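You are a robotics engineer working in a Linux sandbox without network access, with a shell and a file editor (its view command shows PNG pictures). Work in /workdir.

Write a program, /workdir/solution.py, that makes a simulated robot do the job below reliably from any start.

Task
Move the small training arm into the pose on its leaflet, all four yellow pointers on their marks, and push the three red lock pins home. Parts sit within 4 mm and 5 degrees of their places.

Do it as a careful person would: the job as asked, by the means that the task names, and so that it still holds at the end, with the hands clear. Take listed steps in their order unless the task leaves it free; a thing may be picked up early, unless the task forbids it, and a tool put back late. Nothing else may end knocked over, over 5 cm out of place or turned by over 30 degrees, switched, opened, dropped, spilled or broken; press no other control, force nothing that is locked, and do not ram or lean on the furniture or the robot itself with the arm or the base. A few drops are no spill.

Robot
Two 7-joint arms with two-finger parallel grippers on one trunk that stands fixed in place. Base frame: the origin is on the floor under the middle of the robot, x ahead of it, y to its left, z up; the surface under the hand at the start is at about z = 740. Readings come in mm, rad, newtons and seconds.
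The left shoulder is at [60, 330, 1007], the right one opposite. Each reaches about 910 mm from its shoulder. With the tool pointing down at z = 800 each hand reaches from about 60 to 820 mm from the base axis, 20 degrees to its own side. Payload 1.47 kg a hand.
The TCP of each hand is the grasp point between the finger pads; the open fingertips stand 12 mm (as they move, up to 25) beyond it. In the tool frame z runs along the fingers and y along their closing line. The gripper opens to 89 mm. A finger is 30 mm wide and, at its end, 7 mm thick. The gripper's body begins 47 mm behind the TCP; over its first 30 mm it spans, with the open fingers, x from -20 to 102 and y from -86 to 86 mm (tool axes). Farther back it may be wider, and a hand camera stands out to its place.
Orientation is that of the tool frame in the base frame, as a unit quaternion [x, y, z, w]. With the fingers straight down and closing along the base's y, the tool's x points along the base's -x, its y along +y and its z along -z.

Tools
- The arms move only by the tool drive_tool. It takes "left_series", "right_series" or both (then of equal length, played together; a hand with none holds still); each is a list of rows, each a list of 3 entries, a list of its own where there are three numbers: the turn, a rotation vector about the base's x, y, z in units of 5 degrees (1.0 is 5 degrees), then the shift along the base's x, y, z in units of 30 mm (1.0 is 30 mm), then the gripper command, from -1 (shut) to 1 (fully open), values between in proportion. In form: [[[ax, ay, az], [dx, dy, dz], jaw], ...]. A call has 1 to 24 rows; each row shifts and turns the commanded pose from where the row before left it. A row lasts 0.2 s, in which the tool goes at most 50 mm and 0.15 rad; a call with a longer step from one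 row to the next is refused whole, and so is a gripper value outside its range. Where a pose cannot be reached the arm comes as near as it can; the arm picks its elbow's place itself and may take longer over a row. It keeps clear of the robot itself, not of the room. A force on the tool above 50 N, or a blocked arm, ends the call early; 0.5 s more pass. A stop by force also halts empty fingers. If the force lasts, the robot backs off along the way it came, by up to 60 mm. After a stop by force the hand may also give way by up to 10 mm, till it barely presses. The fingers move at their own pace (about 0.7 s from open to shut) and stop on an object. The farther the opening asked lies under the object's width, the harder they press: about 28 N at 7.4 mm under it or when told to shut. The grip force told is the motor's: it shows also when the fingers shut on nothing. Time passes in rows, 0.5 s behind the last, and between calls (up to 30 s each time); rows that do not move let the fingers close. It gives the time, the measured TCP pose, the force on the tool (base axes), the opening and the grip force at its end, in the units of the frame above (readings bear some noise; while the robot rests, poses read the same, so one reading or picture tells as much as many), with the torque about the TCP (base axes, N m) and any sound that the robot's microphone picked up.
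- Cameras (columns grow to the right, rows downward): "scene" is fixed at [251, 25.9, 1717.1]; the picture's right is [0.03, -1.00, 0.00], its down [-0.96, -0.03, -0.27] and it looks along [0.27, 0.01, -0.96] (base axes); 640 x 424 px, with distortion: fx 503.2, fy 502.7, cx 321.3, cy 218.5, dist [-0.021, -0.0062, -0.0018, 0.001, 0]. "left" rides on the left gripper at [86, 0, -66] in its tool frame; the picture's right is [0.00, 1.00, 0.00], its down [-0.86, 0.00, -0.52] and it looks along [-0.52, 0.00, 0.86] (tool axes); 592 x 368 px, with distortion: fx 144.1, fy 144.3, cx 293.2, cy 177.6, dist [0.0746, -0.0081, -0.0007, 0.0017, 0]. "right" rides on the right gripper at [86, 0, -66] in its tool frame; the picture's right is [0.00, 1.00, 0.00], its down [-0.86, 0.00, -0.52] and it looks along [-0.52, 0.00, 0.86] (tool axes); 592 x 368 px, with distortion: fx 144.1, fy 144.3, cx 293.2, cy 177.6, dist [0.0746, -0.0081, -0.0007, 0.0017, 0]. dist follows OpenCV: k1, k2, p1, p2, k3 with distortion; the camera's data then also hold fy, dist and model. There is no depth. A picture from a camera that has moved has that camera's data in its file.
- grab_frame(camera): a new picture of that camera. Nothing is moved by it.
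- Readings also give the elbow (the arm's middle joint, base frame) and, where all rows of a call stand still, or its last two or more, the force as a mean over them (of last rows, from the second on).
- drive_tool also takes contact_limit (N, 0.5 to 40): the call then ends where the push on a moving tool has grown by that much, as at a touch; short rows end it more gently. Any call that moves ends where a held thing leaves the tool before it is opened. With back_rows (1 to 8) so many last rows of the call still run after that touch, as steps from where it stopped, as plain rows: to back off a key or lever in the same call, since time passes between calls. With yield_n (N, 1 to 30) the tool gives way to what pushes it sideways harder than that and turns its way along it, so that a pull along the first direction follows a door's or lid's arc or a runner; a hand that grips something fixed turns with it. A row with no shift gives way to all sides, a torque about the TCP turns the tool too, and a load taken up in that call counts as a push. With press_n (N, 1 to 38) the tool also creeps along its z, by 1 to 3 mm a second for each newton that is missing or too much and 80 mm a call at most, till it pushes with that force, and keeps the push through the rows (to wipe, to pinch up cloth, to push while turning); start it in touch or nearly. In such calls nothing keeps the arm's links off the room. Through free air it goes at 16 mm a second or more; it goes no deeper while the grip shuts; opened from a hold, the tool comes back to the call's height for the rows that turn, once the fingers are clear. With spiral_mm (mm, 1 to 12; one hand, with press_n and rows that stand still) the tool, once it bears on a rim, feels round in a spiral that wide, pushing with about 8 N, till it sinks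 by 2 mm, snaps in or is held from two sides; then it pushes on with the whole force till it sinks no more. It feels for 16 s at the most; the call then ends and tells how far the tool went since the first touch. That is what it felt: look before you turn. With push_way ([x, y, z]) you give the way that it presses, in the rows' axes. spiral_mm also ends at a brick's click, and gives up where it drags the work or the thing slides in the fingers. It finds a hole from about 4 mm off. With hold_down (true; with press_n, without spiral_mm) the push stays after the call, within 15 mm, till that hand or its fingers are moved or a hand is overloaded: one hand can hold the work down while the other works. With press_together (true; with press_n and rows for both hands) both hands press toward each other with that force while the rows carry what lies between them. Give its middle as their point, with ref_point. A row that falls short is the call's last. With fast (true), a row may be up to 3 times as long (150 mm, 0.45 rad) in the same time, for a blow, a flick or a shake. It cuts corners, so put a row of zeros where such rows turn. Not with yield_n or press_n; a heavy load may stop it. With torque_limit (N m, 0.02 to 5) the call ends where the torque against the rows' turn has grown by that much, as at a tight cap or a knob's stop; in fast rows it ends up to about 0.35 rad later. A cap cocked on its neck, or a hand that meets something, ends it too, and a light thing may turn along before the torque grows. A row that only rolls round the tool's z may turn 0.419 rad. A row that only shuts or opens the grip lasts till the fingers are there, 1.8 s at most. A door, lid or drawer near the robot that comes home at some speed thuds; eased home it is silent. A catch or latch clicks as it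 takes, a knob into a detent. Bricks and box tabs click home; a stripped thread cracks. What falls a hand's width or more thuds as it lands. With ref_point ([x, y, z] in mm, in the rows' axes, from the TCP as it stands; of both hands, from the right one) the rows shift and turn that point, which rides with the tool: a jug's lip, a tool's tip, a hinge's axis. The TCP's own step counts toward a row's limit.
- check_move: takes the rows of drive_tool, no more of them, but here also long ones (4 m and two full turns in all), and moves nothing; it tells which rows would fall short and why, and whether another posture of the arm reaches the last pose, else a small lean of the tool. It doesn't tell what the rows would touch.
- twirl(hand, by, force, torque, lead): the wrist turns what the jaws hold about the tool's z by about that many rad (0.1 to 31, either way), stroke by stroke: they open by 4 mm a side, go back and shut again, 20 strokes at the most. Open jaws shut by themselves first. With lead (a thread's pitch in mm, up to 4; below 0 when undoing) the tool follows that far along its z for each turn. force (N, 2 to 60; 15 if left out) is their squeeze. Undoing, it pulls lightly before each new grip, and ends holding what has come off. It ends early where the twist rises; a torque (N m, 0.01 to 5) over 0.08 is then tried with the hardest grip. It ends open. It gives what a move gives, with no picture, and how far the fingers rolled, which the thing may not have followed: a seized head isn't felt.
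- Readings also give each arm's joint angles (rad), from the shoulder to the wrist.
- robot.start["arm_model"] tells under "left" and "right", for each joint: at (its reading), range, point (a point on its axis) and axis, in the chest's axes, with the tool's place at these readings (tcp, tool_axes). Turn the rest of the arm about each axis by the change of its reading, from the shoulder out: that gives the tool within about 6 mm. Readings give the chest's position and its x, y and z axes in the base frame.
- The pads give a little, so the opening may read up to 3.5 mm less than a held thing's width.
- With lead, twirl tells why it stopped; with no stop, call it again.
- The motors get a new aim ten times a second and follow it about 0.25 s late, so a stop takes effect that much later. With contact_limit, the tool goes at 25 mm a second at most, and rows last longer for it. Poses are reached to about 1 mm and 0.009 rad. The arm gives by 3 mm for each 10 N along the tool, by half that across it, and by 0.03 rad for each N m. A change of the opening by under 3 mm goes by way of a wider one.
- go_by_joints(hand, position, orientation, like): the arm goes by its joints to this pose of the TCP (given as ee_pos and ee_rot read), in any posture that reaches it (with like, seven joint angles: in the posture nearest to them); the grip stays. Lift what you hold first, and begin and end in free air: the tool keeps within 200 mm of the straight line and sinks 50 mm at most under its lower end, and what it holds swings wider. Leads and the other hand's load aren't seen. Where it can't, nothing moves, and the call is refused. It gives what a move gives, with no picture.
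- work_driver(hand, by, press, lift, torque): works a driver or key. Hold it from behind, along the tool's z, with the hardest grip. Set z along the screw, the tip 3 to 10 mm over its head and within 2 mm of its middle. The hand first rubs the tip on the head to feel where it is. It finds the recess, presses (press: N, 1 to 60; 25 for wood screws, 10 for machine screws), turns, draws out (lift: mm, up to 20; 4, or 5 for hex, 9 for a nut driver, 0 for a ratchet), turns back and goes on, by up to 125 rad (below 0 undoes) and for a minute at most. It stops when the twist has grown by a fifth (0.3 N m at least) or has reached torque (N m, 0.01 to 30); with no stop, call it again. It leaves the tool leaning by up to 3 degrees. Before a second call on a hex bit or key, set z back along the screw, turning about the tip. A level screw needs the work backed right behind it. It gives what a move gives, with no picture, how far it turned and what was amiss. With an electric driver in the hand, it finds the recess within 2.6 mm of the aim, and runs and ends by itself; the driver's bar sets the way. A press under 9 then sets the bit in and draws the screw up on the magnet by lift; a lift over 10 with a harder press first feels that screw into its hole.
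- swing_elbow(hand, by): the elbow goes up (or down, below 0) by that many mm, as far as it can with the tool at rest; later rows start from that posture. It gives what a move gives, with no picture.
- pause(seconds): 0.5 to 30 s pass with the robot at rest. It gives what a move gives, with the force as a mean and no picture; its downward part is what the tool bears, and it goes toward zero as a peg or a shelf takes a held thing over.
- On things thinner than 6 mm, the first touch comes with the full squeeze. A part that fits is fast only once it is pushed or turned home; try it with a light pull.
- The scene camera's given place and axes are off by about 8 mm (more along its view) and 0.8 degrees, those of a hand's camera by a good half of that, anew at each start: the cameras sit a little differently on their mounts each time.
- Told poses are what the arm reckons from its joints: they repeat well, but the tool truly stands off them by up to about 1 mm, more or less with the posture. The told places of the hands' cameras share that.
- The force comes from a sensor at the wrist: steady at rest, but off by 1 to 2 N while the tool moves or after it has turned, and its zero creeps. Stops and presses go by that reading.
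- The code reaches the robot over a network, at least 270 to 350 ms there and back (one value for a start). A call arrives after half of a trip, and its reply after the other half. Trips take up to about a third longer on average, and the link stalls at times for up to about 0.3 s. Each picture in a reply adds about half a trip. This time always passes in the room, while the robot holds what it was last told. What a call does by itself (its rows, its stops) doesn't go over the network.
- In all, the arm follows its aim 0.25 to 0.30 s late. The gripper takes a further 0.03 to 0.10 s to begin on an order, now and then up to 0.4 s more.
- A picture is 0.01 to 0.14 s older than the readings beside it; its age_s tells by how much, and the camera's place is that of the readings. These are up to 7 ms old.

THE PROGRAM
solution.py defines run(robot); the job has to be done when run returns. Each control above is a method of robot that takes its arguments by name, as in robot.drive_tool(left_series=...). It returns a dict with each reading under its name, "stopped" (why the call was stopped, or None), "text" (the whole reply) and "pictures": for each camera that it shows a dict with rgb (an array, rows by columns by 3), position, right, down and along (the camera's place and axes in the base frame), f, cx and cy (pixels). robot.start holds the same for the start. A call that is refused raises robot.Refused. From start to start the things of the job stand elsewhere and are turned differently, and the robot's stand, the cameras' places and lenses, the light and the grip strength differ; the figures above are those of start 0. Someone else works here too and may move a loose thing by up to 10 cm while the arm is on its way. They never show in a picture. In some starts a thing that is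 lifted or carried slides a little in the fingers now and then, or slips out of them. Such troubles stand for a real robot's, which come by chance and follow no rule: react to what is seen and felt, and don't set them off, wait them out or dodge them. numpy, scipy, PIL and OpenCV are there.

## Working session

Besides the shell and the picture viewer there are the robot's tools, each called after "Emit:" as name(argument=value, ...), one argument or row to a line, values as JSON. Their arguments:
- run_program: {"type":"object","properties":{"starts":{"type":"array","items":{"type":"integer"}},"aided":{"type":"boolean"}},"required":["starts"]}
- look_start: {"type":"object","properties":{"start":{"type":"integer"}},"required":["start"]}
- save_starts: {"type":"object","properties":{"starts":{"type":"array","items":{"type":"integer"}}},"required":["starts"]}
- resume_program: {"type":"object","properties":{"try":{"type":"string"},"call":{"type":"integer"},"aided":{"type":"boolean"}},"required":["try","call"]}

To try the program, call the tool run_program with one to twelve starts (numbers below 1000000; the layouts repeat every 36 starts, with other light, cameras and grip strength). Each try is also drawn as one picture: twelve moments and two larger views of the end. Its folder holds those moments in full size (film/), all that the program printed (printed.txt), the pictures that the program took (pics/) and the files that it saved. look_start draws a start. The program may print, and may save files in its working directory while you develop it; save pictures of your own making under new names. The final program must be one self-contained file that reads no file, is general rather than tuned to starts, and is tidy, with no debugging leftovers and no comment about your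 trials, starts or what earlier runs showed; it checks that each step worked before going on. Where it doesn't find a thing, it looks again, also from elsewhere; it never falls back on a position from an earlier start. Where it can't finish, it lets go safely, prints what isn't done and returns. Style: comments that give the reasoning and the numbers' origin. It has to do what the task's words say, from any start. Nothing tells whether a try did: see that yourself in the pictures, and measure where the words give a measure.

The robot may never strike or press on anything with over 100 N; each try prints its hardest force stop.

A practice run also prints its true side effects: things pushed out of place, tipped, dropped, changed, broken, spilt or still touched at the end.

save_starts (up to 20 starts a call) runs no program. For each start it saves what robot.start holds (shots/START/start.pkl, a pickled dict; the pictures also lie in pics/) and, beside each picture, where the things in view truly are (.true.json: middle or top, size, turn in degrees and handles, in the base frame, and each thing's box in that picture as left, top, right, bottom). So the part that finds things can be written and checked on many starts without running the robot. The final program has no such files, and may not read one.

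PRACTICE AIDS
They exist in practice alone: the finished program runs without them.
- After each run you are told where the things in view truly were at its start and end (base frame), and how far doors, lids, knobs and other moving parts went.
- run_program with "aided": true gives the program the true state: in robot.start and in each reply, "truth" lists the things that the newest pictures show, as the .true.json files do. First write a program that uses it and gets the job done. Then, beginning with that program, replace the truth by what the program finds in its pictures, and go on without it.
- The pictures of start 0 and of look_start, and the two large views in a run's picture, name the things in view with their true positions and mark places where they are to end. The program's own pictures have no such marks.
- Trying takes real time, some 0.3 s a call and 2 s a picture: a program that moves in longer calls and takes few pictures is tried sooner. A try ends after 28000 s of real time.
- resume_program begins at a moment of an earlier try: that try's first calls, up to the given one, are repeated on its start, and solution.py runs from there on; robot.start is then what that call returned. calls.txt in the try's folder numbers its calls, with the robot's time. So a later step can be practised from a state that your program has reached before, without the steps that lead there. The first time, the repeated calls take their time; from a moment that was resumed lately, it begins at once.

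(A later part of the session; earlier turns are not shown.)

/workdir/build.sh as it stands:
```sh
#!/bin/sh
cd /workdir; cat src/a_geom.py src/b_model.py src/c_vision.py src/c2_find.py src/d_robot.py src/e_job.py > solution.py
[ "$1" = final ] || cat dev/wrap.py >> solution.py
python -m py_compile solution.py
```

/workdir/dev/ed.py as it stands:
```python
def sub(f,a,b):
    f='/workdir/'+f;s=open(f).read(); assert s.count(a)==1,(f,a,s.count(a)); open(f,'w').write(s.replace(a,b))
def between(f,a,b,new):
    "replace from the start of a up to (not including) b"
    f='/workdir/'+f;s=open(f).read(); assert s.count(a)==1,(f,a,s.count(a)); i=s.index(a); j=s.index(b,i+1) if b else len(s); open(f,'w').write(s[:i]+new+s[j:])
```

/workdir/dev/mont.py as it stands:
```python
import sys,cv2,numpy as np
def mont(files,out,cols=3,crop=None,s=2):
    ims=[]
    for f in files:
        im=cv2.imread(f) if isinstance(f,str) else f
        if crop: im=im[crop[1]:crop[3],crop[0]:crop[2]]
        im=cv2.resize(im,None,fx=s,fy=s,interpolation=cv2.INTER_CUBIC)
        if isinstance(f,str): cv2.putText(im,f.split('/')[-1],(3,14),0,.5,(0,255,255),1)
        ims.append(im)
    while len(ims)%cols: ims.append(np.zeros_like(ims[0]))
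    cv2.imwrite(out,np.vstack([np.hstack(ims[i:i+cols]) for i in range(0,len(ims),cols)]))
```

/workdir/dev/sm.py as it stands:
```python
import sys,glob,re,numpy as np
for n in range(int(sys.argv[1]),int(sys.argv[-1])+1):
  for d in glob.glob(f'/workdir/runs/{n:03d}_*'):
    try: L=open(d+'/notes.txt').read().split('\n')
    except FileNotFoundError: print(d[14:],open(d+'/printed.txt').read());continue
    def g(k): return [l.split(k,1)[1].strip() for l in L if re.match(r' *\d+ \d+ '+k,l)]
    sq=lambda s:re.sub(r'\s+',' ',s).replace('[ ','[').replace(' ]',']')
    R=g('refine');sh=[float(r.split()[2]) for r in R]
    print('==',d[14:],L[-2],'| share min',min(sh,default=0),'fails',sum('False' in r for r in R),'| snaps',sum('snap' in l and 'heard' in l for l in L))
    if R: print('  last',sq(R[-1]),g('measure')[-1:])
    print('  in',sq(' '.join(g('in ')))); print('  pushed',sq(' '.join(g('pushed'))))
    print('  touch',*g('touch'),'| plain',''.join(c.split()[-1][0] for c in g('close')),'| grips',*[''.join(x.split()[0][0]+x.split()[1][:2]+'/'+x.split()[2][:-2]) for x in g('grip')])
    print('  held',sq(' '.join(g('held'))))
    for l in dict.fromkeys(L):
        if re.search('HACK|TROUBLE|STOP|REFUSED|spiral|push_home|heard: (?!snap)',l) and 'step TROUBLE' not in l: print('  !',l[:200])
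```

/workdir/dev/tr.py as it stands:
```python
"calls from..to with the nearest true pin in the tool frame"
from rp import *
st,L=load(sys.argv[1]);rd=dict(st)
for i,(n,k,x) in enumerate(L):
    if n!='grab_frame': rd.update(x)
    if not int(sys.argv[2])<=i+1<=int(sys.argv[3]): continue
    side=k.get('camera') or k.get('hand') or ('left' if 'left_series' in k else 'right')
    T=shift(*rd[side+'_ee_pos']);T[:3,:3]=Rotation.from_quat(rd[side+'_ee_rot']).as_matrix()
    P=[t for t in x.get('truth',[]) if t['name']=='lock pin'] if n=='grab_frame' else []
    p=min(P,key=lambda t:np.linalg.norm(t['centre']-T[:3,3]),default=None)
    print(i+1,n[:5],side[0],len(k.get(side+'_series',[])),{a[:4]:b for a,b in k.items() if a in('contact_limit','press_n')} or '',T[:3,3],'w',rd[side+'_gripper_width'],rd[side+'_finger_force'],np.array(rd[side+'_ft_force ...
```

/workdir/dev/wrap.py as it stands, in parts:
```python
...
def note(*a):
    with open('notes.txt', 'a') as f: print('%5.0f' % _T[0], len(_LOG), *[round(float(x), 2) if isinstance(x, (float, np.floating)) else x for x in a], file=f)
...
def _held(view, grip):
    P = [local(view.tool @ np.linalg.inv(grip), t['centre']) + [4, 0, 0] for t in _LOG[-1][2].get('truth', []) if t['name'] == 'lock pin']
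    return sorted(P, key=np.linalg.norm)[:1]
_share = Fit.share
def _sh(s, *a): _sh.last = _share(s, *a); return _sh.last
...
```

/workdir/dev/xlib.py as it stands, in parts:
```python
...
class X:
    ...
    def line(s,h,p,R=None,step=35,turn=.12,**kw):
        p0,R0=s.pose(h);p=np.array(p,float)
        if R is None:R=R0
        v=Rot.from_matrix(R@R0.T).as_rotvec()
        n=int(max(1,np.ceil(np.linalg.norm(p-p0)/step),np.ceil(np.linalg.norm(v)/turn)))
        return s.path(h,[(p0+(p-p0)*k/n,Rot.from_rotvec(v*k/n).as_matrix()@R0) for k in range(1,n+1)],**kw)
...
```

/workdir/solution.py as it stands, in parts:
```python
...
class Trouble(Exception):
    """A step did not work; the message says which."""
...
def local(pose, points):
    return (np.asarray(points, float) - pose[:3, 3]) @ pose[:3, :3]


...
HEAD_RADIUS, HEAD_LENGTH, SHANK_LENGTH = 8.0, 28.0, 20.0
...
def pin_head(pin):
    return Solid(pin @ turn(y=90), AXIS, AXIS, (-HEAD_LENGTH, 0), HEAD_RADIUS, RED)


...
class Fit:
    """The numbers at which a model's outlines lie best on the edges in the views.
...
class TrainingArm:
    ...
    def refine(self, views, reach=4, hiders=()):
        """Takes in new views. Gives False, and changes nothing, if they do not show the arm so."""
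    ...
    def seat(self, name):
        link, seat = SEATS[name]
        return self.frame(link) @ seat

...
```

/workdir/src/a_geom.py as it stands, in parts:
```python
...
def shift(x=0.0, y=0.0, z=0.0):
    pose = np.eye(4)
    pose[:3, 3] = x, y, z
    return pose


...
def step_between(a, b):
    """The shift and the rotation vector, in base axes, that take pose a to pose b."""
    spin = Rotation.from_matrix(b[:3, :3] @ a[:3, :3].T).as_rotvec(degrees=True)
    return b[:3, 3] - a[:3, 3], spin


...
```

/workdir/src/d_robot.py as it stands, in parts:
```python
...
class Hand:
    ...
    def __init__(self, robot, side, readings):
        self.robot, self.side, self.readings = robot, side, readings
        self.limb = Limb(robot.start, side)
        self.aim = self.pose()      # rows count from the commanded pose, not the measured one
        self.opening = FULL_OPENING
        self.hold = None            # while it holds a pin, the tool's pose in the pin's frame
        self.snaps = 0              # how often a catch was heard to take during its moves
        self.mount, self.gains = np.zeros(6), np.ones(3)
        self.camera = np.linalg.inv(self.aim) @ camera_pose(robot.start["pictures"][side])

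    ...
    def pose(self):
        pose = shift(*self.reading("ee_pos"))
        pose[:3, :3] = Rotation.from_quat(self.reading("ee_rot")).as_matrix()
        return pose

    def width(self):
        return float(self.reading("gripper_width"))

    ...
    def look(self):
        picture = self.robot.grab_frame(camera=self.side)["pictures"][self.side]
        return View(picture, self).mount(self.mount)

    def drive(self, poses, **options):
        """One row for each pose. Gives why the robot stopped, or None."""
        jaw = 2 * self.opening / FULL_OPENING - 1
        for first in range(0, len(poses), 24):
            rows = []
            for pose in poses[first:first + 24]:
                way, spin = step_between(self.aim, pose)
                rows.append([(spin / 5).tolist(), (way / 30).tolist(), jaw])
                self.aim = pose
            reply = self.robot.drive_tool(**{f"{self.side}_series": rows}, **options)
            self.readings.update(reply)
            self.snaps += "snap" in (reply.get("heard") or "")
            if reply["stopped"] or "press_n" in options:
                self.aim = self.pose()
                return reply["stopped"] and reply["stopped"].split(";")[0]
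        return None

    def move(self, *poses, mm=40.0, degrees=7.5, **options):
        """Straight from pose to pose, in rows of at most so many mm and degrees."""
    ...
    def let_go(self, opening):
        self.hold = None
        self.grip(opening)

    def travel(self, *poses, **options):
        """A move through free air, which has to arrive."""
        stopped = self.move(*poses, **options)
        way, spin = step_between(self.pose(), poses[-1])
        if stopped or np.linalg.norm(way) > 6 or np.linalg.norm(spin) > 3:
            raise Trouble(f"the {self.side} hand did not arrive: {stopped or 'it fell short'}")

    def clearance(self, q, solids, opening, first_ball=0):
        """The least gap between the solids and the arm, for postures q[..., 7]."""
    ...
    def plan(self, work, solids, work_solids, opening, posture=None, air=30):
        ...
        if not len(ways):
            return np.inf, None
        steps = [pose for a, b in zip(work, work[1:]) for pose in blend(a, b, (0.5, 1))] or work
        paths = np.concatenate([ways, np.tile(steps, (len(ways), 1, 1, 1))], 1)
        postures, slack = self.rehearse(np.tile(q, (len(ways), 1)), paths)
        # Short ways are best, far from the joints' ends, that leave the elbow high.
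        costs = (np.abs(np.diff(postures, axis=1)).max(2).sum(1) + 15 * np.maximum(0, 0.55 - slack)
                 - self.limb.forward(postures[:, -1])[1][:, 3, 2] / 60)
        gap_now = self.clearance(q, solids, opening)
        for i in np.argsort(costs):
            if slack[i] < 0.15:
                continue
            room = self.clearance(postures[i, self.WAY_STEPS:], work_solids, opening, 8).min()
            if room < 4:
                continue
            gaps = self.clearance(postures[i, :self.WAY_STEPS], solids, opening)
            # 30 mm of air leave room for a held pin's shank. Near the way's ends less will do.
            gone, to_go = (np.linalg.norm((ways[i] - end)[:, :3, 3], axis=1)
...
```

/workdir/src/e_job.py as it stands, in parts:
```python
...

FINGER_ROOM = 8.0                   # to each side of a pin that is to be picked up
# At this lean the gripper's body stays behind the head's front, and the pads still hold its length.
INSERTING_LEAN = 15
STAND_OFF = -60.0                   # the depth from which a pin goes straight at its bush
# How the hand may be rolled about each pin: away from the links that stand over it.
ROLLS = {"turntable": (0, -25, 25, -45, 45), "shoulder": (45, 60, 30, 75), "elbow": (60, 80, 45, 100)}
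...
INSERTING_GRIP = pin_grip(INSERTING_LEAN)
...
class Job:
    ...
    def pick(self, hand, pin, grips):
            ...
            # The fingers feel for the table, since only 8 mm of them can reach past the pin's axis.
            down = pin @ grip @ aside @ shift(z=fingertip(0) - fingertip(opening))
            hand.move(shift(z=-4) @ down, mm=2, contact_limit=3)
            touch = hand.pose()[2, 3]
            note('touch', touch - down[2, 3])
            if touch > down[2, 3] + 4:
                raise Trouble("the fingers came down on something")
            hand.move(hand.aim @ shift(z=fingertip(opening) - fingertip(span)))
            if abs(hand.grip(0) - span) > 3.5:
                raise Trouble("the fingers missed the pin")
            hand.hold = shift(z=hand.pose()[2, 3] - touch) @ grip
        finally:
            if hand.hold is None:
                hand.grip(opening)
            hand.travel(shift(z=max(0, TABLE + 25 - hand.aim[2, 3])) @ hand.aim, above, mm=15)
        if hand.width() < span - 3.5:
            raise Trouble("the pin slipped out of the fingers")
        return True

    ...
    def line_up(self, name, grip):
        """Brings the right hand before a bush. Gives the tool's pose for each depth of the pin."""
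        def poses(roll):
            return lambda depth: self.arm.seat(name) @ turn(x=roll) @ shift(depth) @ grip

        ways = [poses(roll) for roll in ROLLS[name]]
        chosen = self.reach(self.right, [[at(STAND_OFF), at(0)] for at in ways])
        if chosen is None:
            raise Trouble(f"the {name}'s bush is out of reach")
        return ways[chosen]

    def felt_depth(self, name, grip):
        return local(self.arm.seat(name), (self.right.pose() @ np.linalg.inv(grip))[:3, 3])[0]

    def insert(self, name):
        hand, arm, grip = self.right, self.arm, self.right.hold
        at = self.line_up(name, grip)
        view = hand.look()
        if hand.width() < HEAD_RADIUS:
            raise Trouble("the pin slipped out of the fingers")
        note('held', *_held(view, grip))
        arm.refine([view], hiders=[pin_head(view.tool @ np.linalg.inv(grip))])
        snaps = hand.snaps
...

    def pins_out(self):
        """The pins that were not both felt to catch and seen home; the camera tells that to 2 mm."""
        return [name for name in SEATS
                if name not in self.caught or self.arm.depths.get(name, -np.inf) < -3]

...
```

```bash
cd /workdir/dev && export OMP_NUM_THREADS=1 && python tr.py 19.13 174 188 | cut -c1-150;  python tr.py 19.13 217 219 | cut -c1-150; python tr.py 19.13 146 150| cut -c1-150; python - <<'EOF'
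import cv2,numpy as np
from mont import *
ims=[cv2.imread(f'/workdir/shots/{n}/pics/000_scene.png') for n in (13,8)]
mont(ims,'/tmp/a.png',2,None,1)
EOF
```

```text
174 drive r 2  [ 518.9 -222.7  873.7] w 15.1 28.2 [ 0.  -0.3 -0.1] 
175 drive r 1  [ 550.4 -222.3  874.5] w 15.1 27.9 [-0.1 -0.4  0. ] 
176 drive r 12 {'cont': 6} [ 572.1 -221.4  873.9] w 15.1 27.9 [-1.7  1.6  0.3] 
177 drive r 1  [ 572.9 -222.5  873.9] w 32.4 0.0 [0.  0.1 0.1] 
178 drive r 6  [ 518.6 -222.9  874. ] w 32.4 0.0 [0.3 0.1 0. ] 
179 drive r 14  [ 543.8 -235.6  894.6] w 32.4 0.0 [0.4 0.1 0.2] 
180 grab_ r 0  [ 543.8 -235.6  894.6] w 32.4 0.0 [0.4 0.1 0.2]  [587.0, -208.0, 859.0] 89.0 91 [-15.57 -21.73  56.4 ]
181 drive r 16  [ 538.9 -251.8 1005.3] w 32.4 0.0 [0.4 0.  0.3] 
182 grab_ r 0  [ 538.9 -251.8 1005.3] w 32.4 0.0 [0.4 0.  0.3]  [587.0, -208.0, 859.0] 89.0 91 [ 77.94 -47.97 131.38]
183 drive r 3  [ 567.2 -161.  1065.8] w 32.4 0.1 [0.2 0.2 0. ] 
184 grab_ r 0  [ 567.2 -161.  1065.8] w 32.4 0.1 [0.2 0.2 0. ]  [587.0, -208.0, 859.0] 89.0 91 [  76.22 -170.78  101.95]
185 drive r 1  [ 567.2 -161.2 1066. ] w 0.0 20.6 [ 0.2 -0.1  0.1] 
186 drive r 6  [ 490.1 -219.5  877.8] w 0.0 20.6 [0.3 0.1 0.2] 
187 drive r 24 {'cont': 25} [ 545.1 -217.3  874.3] w 0.0 21.8 [-1.  -0.3 -0.1] stopped in row 24 (right hand): the force on the t
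188 drive r 6  [ 490.5 -218.5  877.4] w 0.0 21.1 [ 0.4 -0.2 -0.1] 
217 drive r 24 {'cont': 25} [ 550.3 -216.4  878. ] w 0.0 21.7 [-21.8  -3.6   4.1] 
218 drive r 2 {'cont': 25} [ 550.7 -216.2  878. ] w 0.0 21.8 [-33.8  -4.7   5.6] 
219 drive r 8  [ 490.3 -216.5  878.5] w 0.0 20.7 [-0.1  0.   0.1] 
146 drive r 24  [473.3 -90.2 930.9] w 15.5 27.6 [-0.2  0.1 -0.1] 
147 drive r 5  [ 518.4 -222.5  874.5] w 15.5 28.2 [-0.2  0.4 -0.1] 
148 drive r 1  [ 518.2 -222.3  874.4] w 29.5 0.0 [-0.1  0.1  0.3] 
149 drive r 1  [ 518.2 -222.3  874.4] w 0.0 22.6 [-0.1  0.1  0.2] 
150 grab_ r 0  [ 518.2 -222.3  874.4] w 0.0 22.6 [-0.1  0.1  0.2]  [569.0, -273.0, 805.0] -176.0 0 [-44.89 -85.42  25.62]
```

View /tmp/a.png

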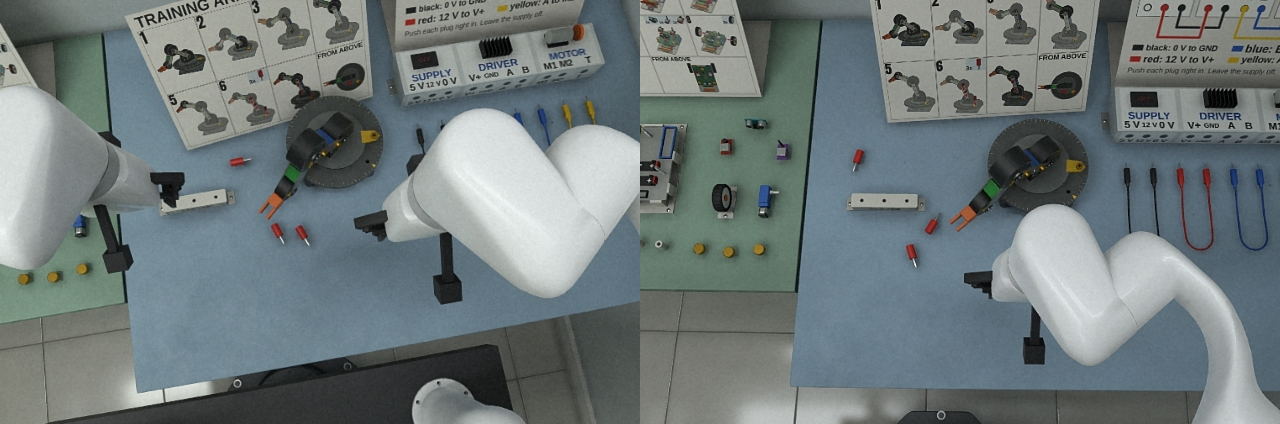

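```bash
cd /workdir/dev && export OMP_NUM_THREADS=1 && python - <<'EOF'
from ed import *
f='src/e_job.py'
between(f,'    def insert(self, name):','    def pins_out(self):','''    def press(self, name, at):
        """Pushes the gripped pin on until its catch is heard."""
        hand = self.right
        # The catch takes at about 10 N. The arm gives 5 mm for each 10 N, so the aim lies deep.
        for force in (16, 26):
            if not hand.heard_snap:
                hand.move(at(16), mm=2, contact_limit=force)
                note('pushed', force, _where(self, name))
        if hand.heard_snap:
            self.caught.add(name)
        hand.move(hand.pose())

    def insert(self, name):
        """Guides the held pin into a bush and pushes it home."""
        hand, arm, grip = self.right, self.arm, self.right.hold
        at = self.line_up(name, grip)
        if hand.width() < HEAD_RADIUS:
            raise Trouble("the pin slipped out of the fingers")
        view = hand.look()
        note('held', *_held(view, grip))
        arm.refine([view], hiders=[pin_head(view.tool @ np.linalg.inv(grip))])
        try:
            hand.travel(at(-SHANK_LENGTH - 8), contact_limit=5)
            hand.move(at(-8), mm=2, contact_limit=5)
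            note('in', _where(self, name))
            if self.felt_depth(name, grip) < TIP_INSIDE:
                way = arm.seat(name)[:3, 0].tolist()
                hand.drive([hand.aim] * 2, press_n=8, spiral_mm=4, push_way=way)
                note('spiral', _where(self, name))
            if self.felt_depth(name, grip) > TIP_INSIDE:
                self.press(name, at)
            if name not in self.caught and self.felt_depth(name, grip) < -6:
                raise Trouble(f"the {name}'s pin did not go in")
            hand.let_go(PIN_OPENING)
            arm.depths[name] = 0.0
        finally:
            hand.move(at(STAND_OFF), mm=10)

    def push_home(self, name):
        """Grips a pin that stands in its bush anew, and pushes it as far as it goes."""
        hand = self.right
        hand.grip(PIN_OPENING)
        at = self.line_up(name, INSERTING_GRIP)
        try:
            hand.travel(at(min(self.arm.depths[name], 0)), contact_limit=5)
            if abs(hand.grip(0) - 2 * HEAD_RADIUS) > PAD_GIVE:
                raise Trouble(f"the fingers missed the {name}'s pin")
            self.press(name, at)
            note('push_home', hand.heard_snap)
            self.caught.add(name)
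        finally:
            hand.grip(PIN_OPENING)
            hand.move(at(STAND_OFF), mm=10)

''')
sub(f,'''            raise Trouble(f"the {name}'s bush is out of reach")
''','''            raise Trouble(f"the {name}'s bush is out of reach")
        self.right.heard_snap = False
''')
sub(f,'''FINGER_ROOM = 8.0                   # to each side of a pin that is to be picked up
''','''FINGER_ROOM = 8.0                   # to each side of a pin that is to be picked up
PIN_OPENING = 2 * (HEAD_RADIUS + FINGER_ROOM)
PAD_GIVE = 3.5                      # how far the opening may differ from a held width, from the task
''')
sub(f,'''# How the hand may be rolled''','''TIP_INSIDE = 6 - SHANK_LENGTH       # a pin that is felt this deep does not rest on the bush's rim
# How the hand may be rolled''')
sub(f,'- span) > 3.5:','- span) > PAD_GIVE:');sub(f,'< span - 3.5:','< span - PAD_GIVE:')
f='src/d_robot.py'
sub(f,'''        self.snaps = 0              # how often a catch was heard to take during its moves
''','''        self.heard_snap = False     # whether a catch was heard to take during its moves
''')
sub(f,'self.snaps += "snap"','self.heard_snap |= "snap"')
sub(f,'''        gap_now = self.clearance(q, solids, opening)
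''','''        if self.hold is not None:   # a pin that falls from high up rolls far
            costs += ways[:, :, 2, 3].mean(1) / 25
        gap_now = self.clearance(q, solids, opening)
''')
s=open('/workdir/dev/wrap.py').read()
s=s.replace("_share = Fit.share","""def _where(j, name): return local(j.arm.seat(name), (j.right.pose() @ np.linalg.inv(INSERTING_GRIP if j.right.hold is None else j.right.hold))[:3, 3])
_share = Fit.share""")
open('/workdir/dev/wrap.py','w').write(s)
EOF
cat > hack.py <<'EOF'

def _insert(s, name):
    h = s.right
    at = s.line_up(name, h.hold); h.travel(at(-28)); h.move(at(-7), mm=2, contact_limit=6); h.let_go(32); h.move(at(-60), mm=10); s.arm.depths[name] = -8.
Job.insert = _insert
EOF
cd .. && ./build.sh && cat dev/hack.py >> solution.py
```

```text
(no output)
```

Emit:
run_program(
  starts=[13,18],
  aided=true,
)

```text
start 13: the program ran to its end; ended at 567 s after 257 calls; force stops 0; side effects: none; picture: runs/020_start13/film.png
truly, at the start (base frame, mm): lock pin middle [629.0, -16.0, 748.0], turned -178.0 degrees; lock pin middle [445.0, -120.0, 748.0], turned 111.0 degrees; lock pin middle [458.0, -70.0, 748.0], turned 108.0 degrees; green forearm middle [567.0, -146.0, 903.0], turned to -96.0 degrees (shut -105.0, open 20.0); orange claw middle [526.0, -97.0, 829.0], turned to 45.0 degrees (shut -80.0, open 80.0); blue upper arm middle [598.0, -182.0, 871.0], turned to 43.0 degrees (shut 30.0, open 120.0); training arm turntable middle [625.0, -216.0, 819.0], turned to 40.0 degrees (shut -60.0, open 60.0); brass thumb nut middle [455.0, 335.0, 748.0], turned 90.0 degrees; blue gear motor middle [555.0, 335.0, 751.0], turned -90.0 degrees; black lead middle [525.0, -430.0, 743.0]; radio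 module middle [665.0, 310.0, 760.0], turned -88.0 degrees; brass thumb nut middle [449.0, 395.0, 748.0], turned 90.0 degrees; rover wheel middle [556.0, 415.0, 771.0], turned -180.0 degrees; leaflet middle [796.0, -100.0, 873.0], turned -83.0 degrees
truly, at the end (base frame, mm): lock pin middle [594.0, -190.0, 915.0], turned 89.0 degrees; lock pin middle [569.0, -272.0, 805.0], turned -179.0 degrees; lock pin middle [594.0, -207.0, 859.0], turned -90.0 degrees; brass thumb nut middle [455.0, 455.0, 748.0], turned 90.0 degrees; spacer sleeve middle [460.0, 530.0, 754.0], turned 90.0 degrees; brass thumb nut middle [449.0, 395.0, 748.0], turned 90.0 degrees; green forearm middle [625.0, -174.0, 946.0], turned to -50.2 degrees (shut -105.0, open 20.0); blue upper arm middle [625.0, -198.0, 887.0], turned to 73.7 degrees (shut 30.0, open 120.0); black lead middle [525.0, -430.0, 743.0]; rover wheel middle [556.0, 415.0, 771.0], turned -180.0 degrees; brass thumb nut middle [455.0, 335.0, 748.0], turned 90.0 degrees; training arm turntable middle [624.0, -216.0, 819.0], turned to -0.4 degrees (shut -60.0, open 60.0); red lead middle [525.0, -540.0, 743.0]; blue gear motor middle [555.0, 335.0, 751.0], turned -90.0 degrees; orange claw middle [626.0, -83.0, 976.0], turned to -60.2 degrees (shut -80.0, open 80.0); black plug middle [622.0, -403.0, 746.0], turned -90.0 degrees
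truly, parts that move: green forearm turns from -105 (shut) to 20 (open) degrees: -96 at the start, -96.6 to -49.2 on the way, -50.2 at the end; orange claw turns from -80 (shut) to 80 (open) degrees: 45 at the start, -60.2 to 45 on the way, -60.2 at the end; blue upper arm turns from 30 (shut) to 120 (open) degrees: 43 at the start, 42.9 to 74.5 on the way, 73.7 at the end; training arm turntable turns from -60 (shut) to 60 (open) degrees: 40 at the start, -0.5 to 40 on the way, -0.4 at the end
Setback: the pin is no longer where it was
Done.

start 18: the program ran to its end; ended at 494 s after 238 calls; force stops 0; side effects: none; picture: runs/020_start18/film.png
truly, at the start (base frame, mm): lock pin middle [480.0, 184.0, 748.0], turned 62.0 degrees; lock pin middle [550.0, 75.0, 748.0], turned -77.0 degrees; lock pin middle [684.0, 120.0, 748.0], turned -42.0 degrees; green forearm middle [567.0, -46.0, 903.0], turned to -96.0 degrees (shut -105.0, open 20.0); blue upper arm middle [598.0, -82.0, 871.0], turned to 43.0 degrees (shut 30.0, open 120.0); orange claw middle [526.0, 3.0, 829.0], turned to 45.0 degrees (shut -80.0, open 80.0); brass thumb nut middle [455.0, 435.0, 748.0], turned 90.0 degrees; training arm turntable middle [625.0, -116.0, 819.0], turned to 40.0 degrees (shut -60.0, open 60.0); blue gear motor middle [555.0, 435.0, 751.0], turned -90.0 degrees; brass thumb nut middle [449.0, 495.0, 748.0], turned 90.0 degrees; rover wheel middle [556.0, 515.0, 771.0], turned -180.0 degrees; black lead middle [525.0, -330.0, 743.0]; radio module middle [665.0, 410.0, 760.0], turned -88.0 degrees; brass thumb nut middle [455.0, 555.0, 748.0], turned 90.0 degrees
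truly, at the end (base frame, mm): lock pin middle [594.0, -90.0, 915.0], turned -90.0 degrees; lock pin middle [569.0, -172.0, 805.0], turned 152.0 degrees; lock pin middle [594.0, -107.0, 859.0], turned -90.0 degrees; brass thumb nut middle [449.0, 495.0, 748.0], turned 90.0 degrees; brass thumb nut middle [455.0, 435.0, 748.0], turned 90.0 degrees; brass thumb nut middle [455.0, 555.0, 748.0], turned 90.0 degrees; rover wheel middle [556.0, 515.0, 771.0], turned -180.0 degrees; black lead middle [525.0, -330.0, 743.0]; red lead middle [525.0, -440.0, 743.0]; spacer sleeve middle [460.0, 630.0, 754.0], turned 90.0 degrees; blue gear motor middle [555.0, 435.0, 751.0], turned -90.0 degrees; black plug middle [622.0, -357.0, 746.0], turned -90.0 degrees; red plug middle [622.0, -413.0, 746.0], turned -90.0 degrees; black plug middle [622.0, -303.0, 746.0], turned -90.0 degrees; red plug middle [622.0, -467.0, 746.0], turned -90.0 degrees; green forearm middle [625.0, -73.0, 946.0], turned to -51.0 degrees (shut -105.0, open 20.0)
truly, parts that move: green forearm turns from -105 (shut) to 20 (open) degrees: -96 at the start, -96.6 to -50.4 on the way, -51 at the end; blue upper arm turns from 30 (shut) to 120 (open) degrees: 43 at the start, 42.9 to 74.8 on the way, 73.3 at the end; orange claw turns from -80 (shut) to 80 (open) degrees: 45 at the start, -60.6 to 45 on the way, -60.6 at the end; training arm turntable turns from -60 (shut) to 60 (open) degrees: 40 at the start, -0.5 to 40.1 on the way, -0.4 at the end
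Done.
```

```bash
cd /workdir/dev && export OMP_NUM_THREADS=1 && python sm.py 20 | grep -v '^  last' | cut -c1-220; grep -h ' measure' ../runs/020*/notes.txt
```

```text
== 020_start18   494 238 cpu 37.15 | share min 0.79 fails 0 | snaps 3
  in 
  pushed 16 [3.3 0.1 0.4] 16 [1.8 0.4 -0.1] 16 [1.7 2.1 -0.1]
  touch 0.34 0.5 0.2 -0.1 -0.5 | plain TTTTT | grips r16/0 r16/15 r16/15 r16/15 r16/15
  held 
  !   309 151 push_home True
  !   391 190 push_home True
  !   474 229 push_home True
== 020_start13   567 257 cpu 44.88 | share min 0.72 fails 0 | snaps 3
  in 
  pushed 16 [3.3 0.6 -0.3] 16 [0.9 -0. -0.6] 16 [1. 0.8 0.1]
  touch 1.18 0.5 0.4 0.3 | plain TFTTTT | grips r16/0 r48/20 r16/15 r16/15 r16/15
  held 
  !    45 22 pick TROUBLE the pin is no longer where it was
  !   316 148 push_home True
  !   411 191 push_home True
  !   547 248 push_home True
   24 12 measure {}
   56 28 measure {}
  217 102 measure {}
  244 117 measure {}
  300 142 measure {'turntable': -7.3}
  330 156 measure {'turntable': 3.0}
  396 185 measure {'turntable': 2.7, 'shoulder': -8.2}
  424 199 measure {'turntable': 3.0, 'shoulder': 1.0}
  456 214 measure {'turntable': 3.0, 'shoulder': 0.8}
  524 241 measure {'turntable': 2.5, 'shoulder': 0.7, 'elbow': -8.7}
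  562 256 measure {'turntable': 2.7, 'shoulder': 0.8, 'elbow': 1.7}
   28 12 measure {}
  201 102 measure {}
  232 118 measure {}
  290 144 measure {'turntable': -7.2}
  325 159 measure {'turntable': 3.0}
  376 184 measure {'turntable': 3.4, 'shoulder': -6.2}
  404 198 measure {'turntable': 3.1, 'shoulder': 0.9}
  458 223 measure {'turntable': 2.8, 'shoulder': 0.8, 'elbow': -6.4}
  487 237 measure {'turntable': 2.4, 'shoulder': 1.2, 'elbow': 1.4}
```

```bash
cd /workdir/dev && export OMP_NUM_THREADS=1 && python - <<'EOF'
from ed import *
f='src/e_job.py'
between(f,'    def press(self, name, at):','    def insert(self, name):','''    def press(self, name):
        """Pushes the gripped pin straight on until its catch is heard."""
        hand = self.right
        start, way = hand.pose(), self.arm.seat(name)[:3, 0]
        # The catch takes at about 10 N. The arm gives 5 mm for each 10 N, so the aim lies deep.
        for force in (12, 18, 26):
            if not hand.heard_snap:
                hand.move(shift(*30 * way) @ start, mm=1.5, contact_limit=force)
                note('pushed', force, _where(self, name))
        if hand.heard_snap:
            self.caught.add(name)
        # Under the load the hand strays aside and takes the link along: it comes back to its line.
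        gone = step_between(start, hand.pose())[0] @ way
        hand.move(shift(*gone * way) @ start, mm=1)

''')
s=open('/workdir/'+f).read().replace('self.press(name, at)','self.press(name)');open('/workdir/'+f,'w').write(s)
EOF
cd .. && ./build.sh
```

```text
(no output)
```

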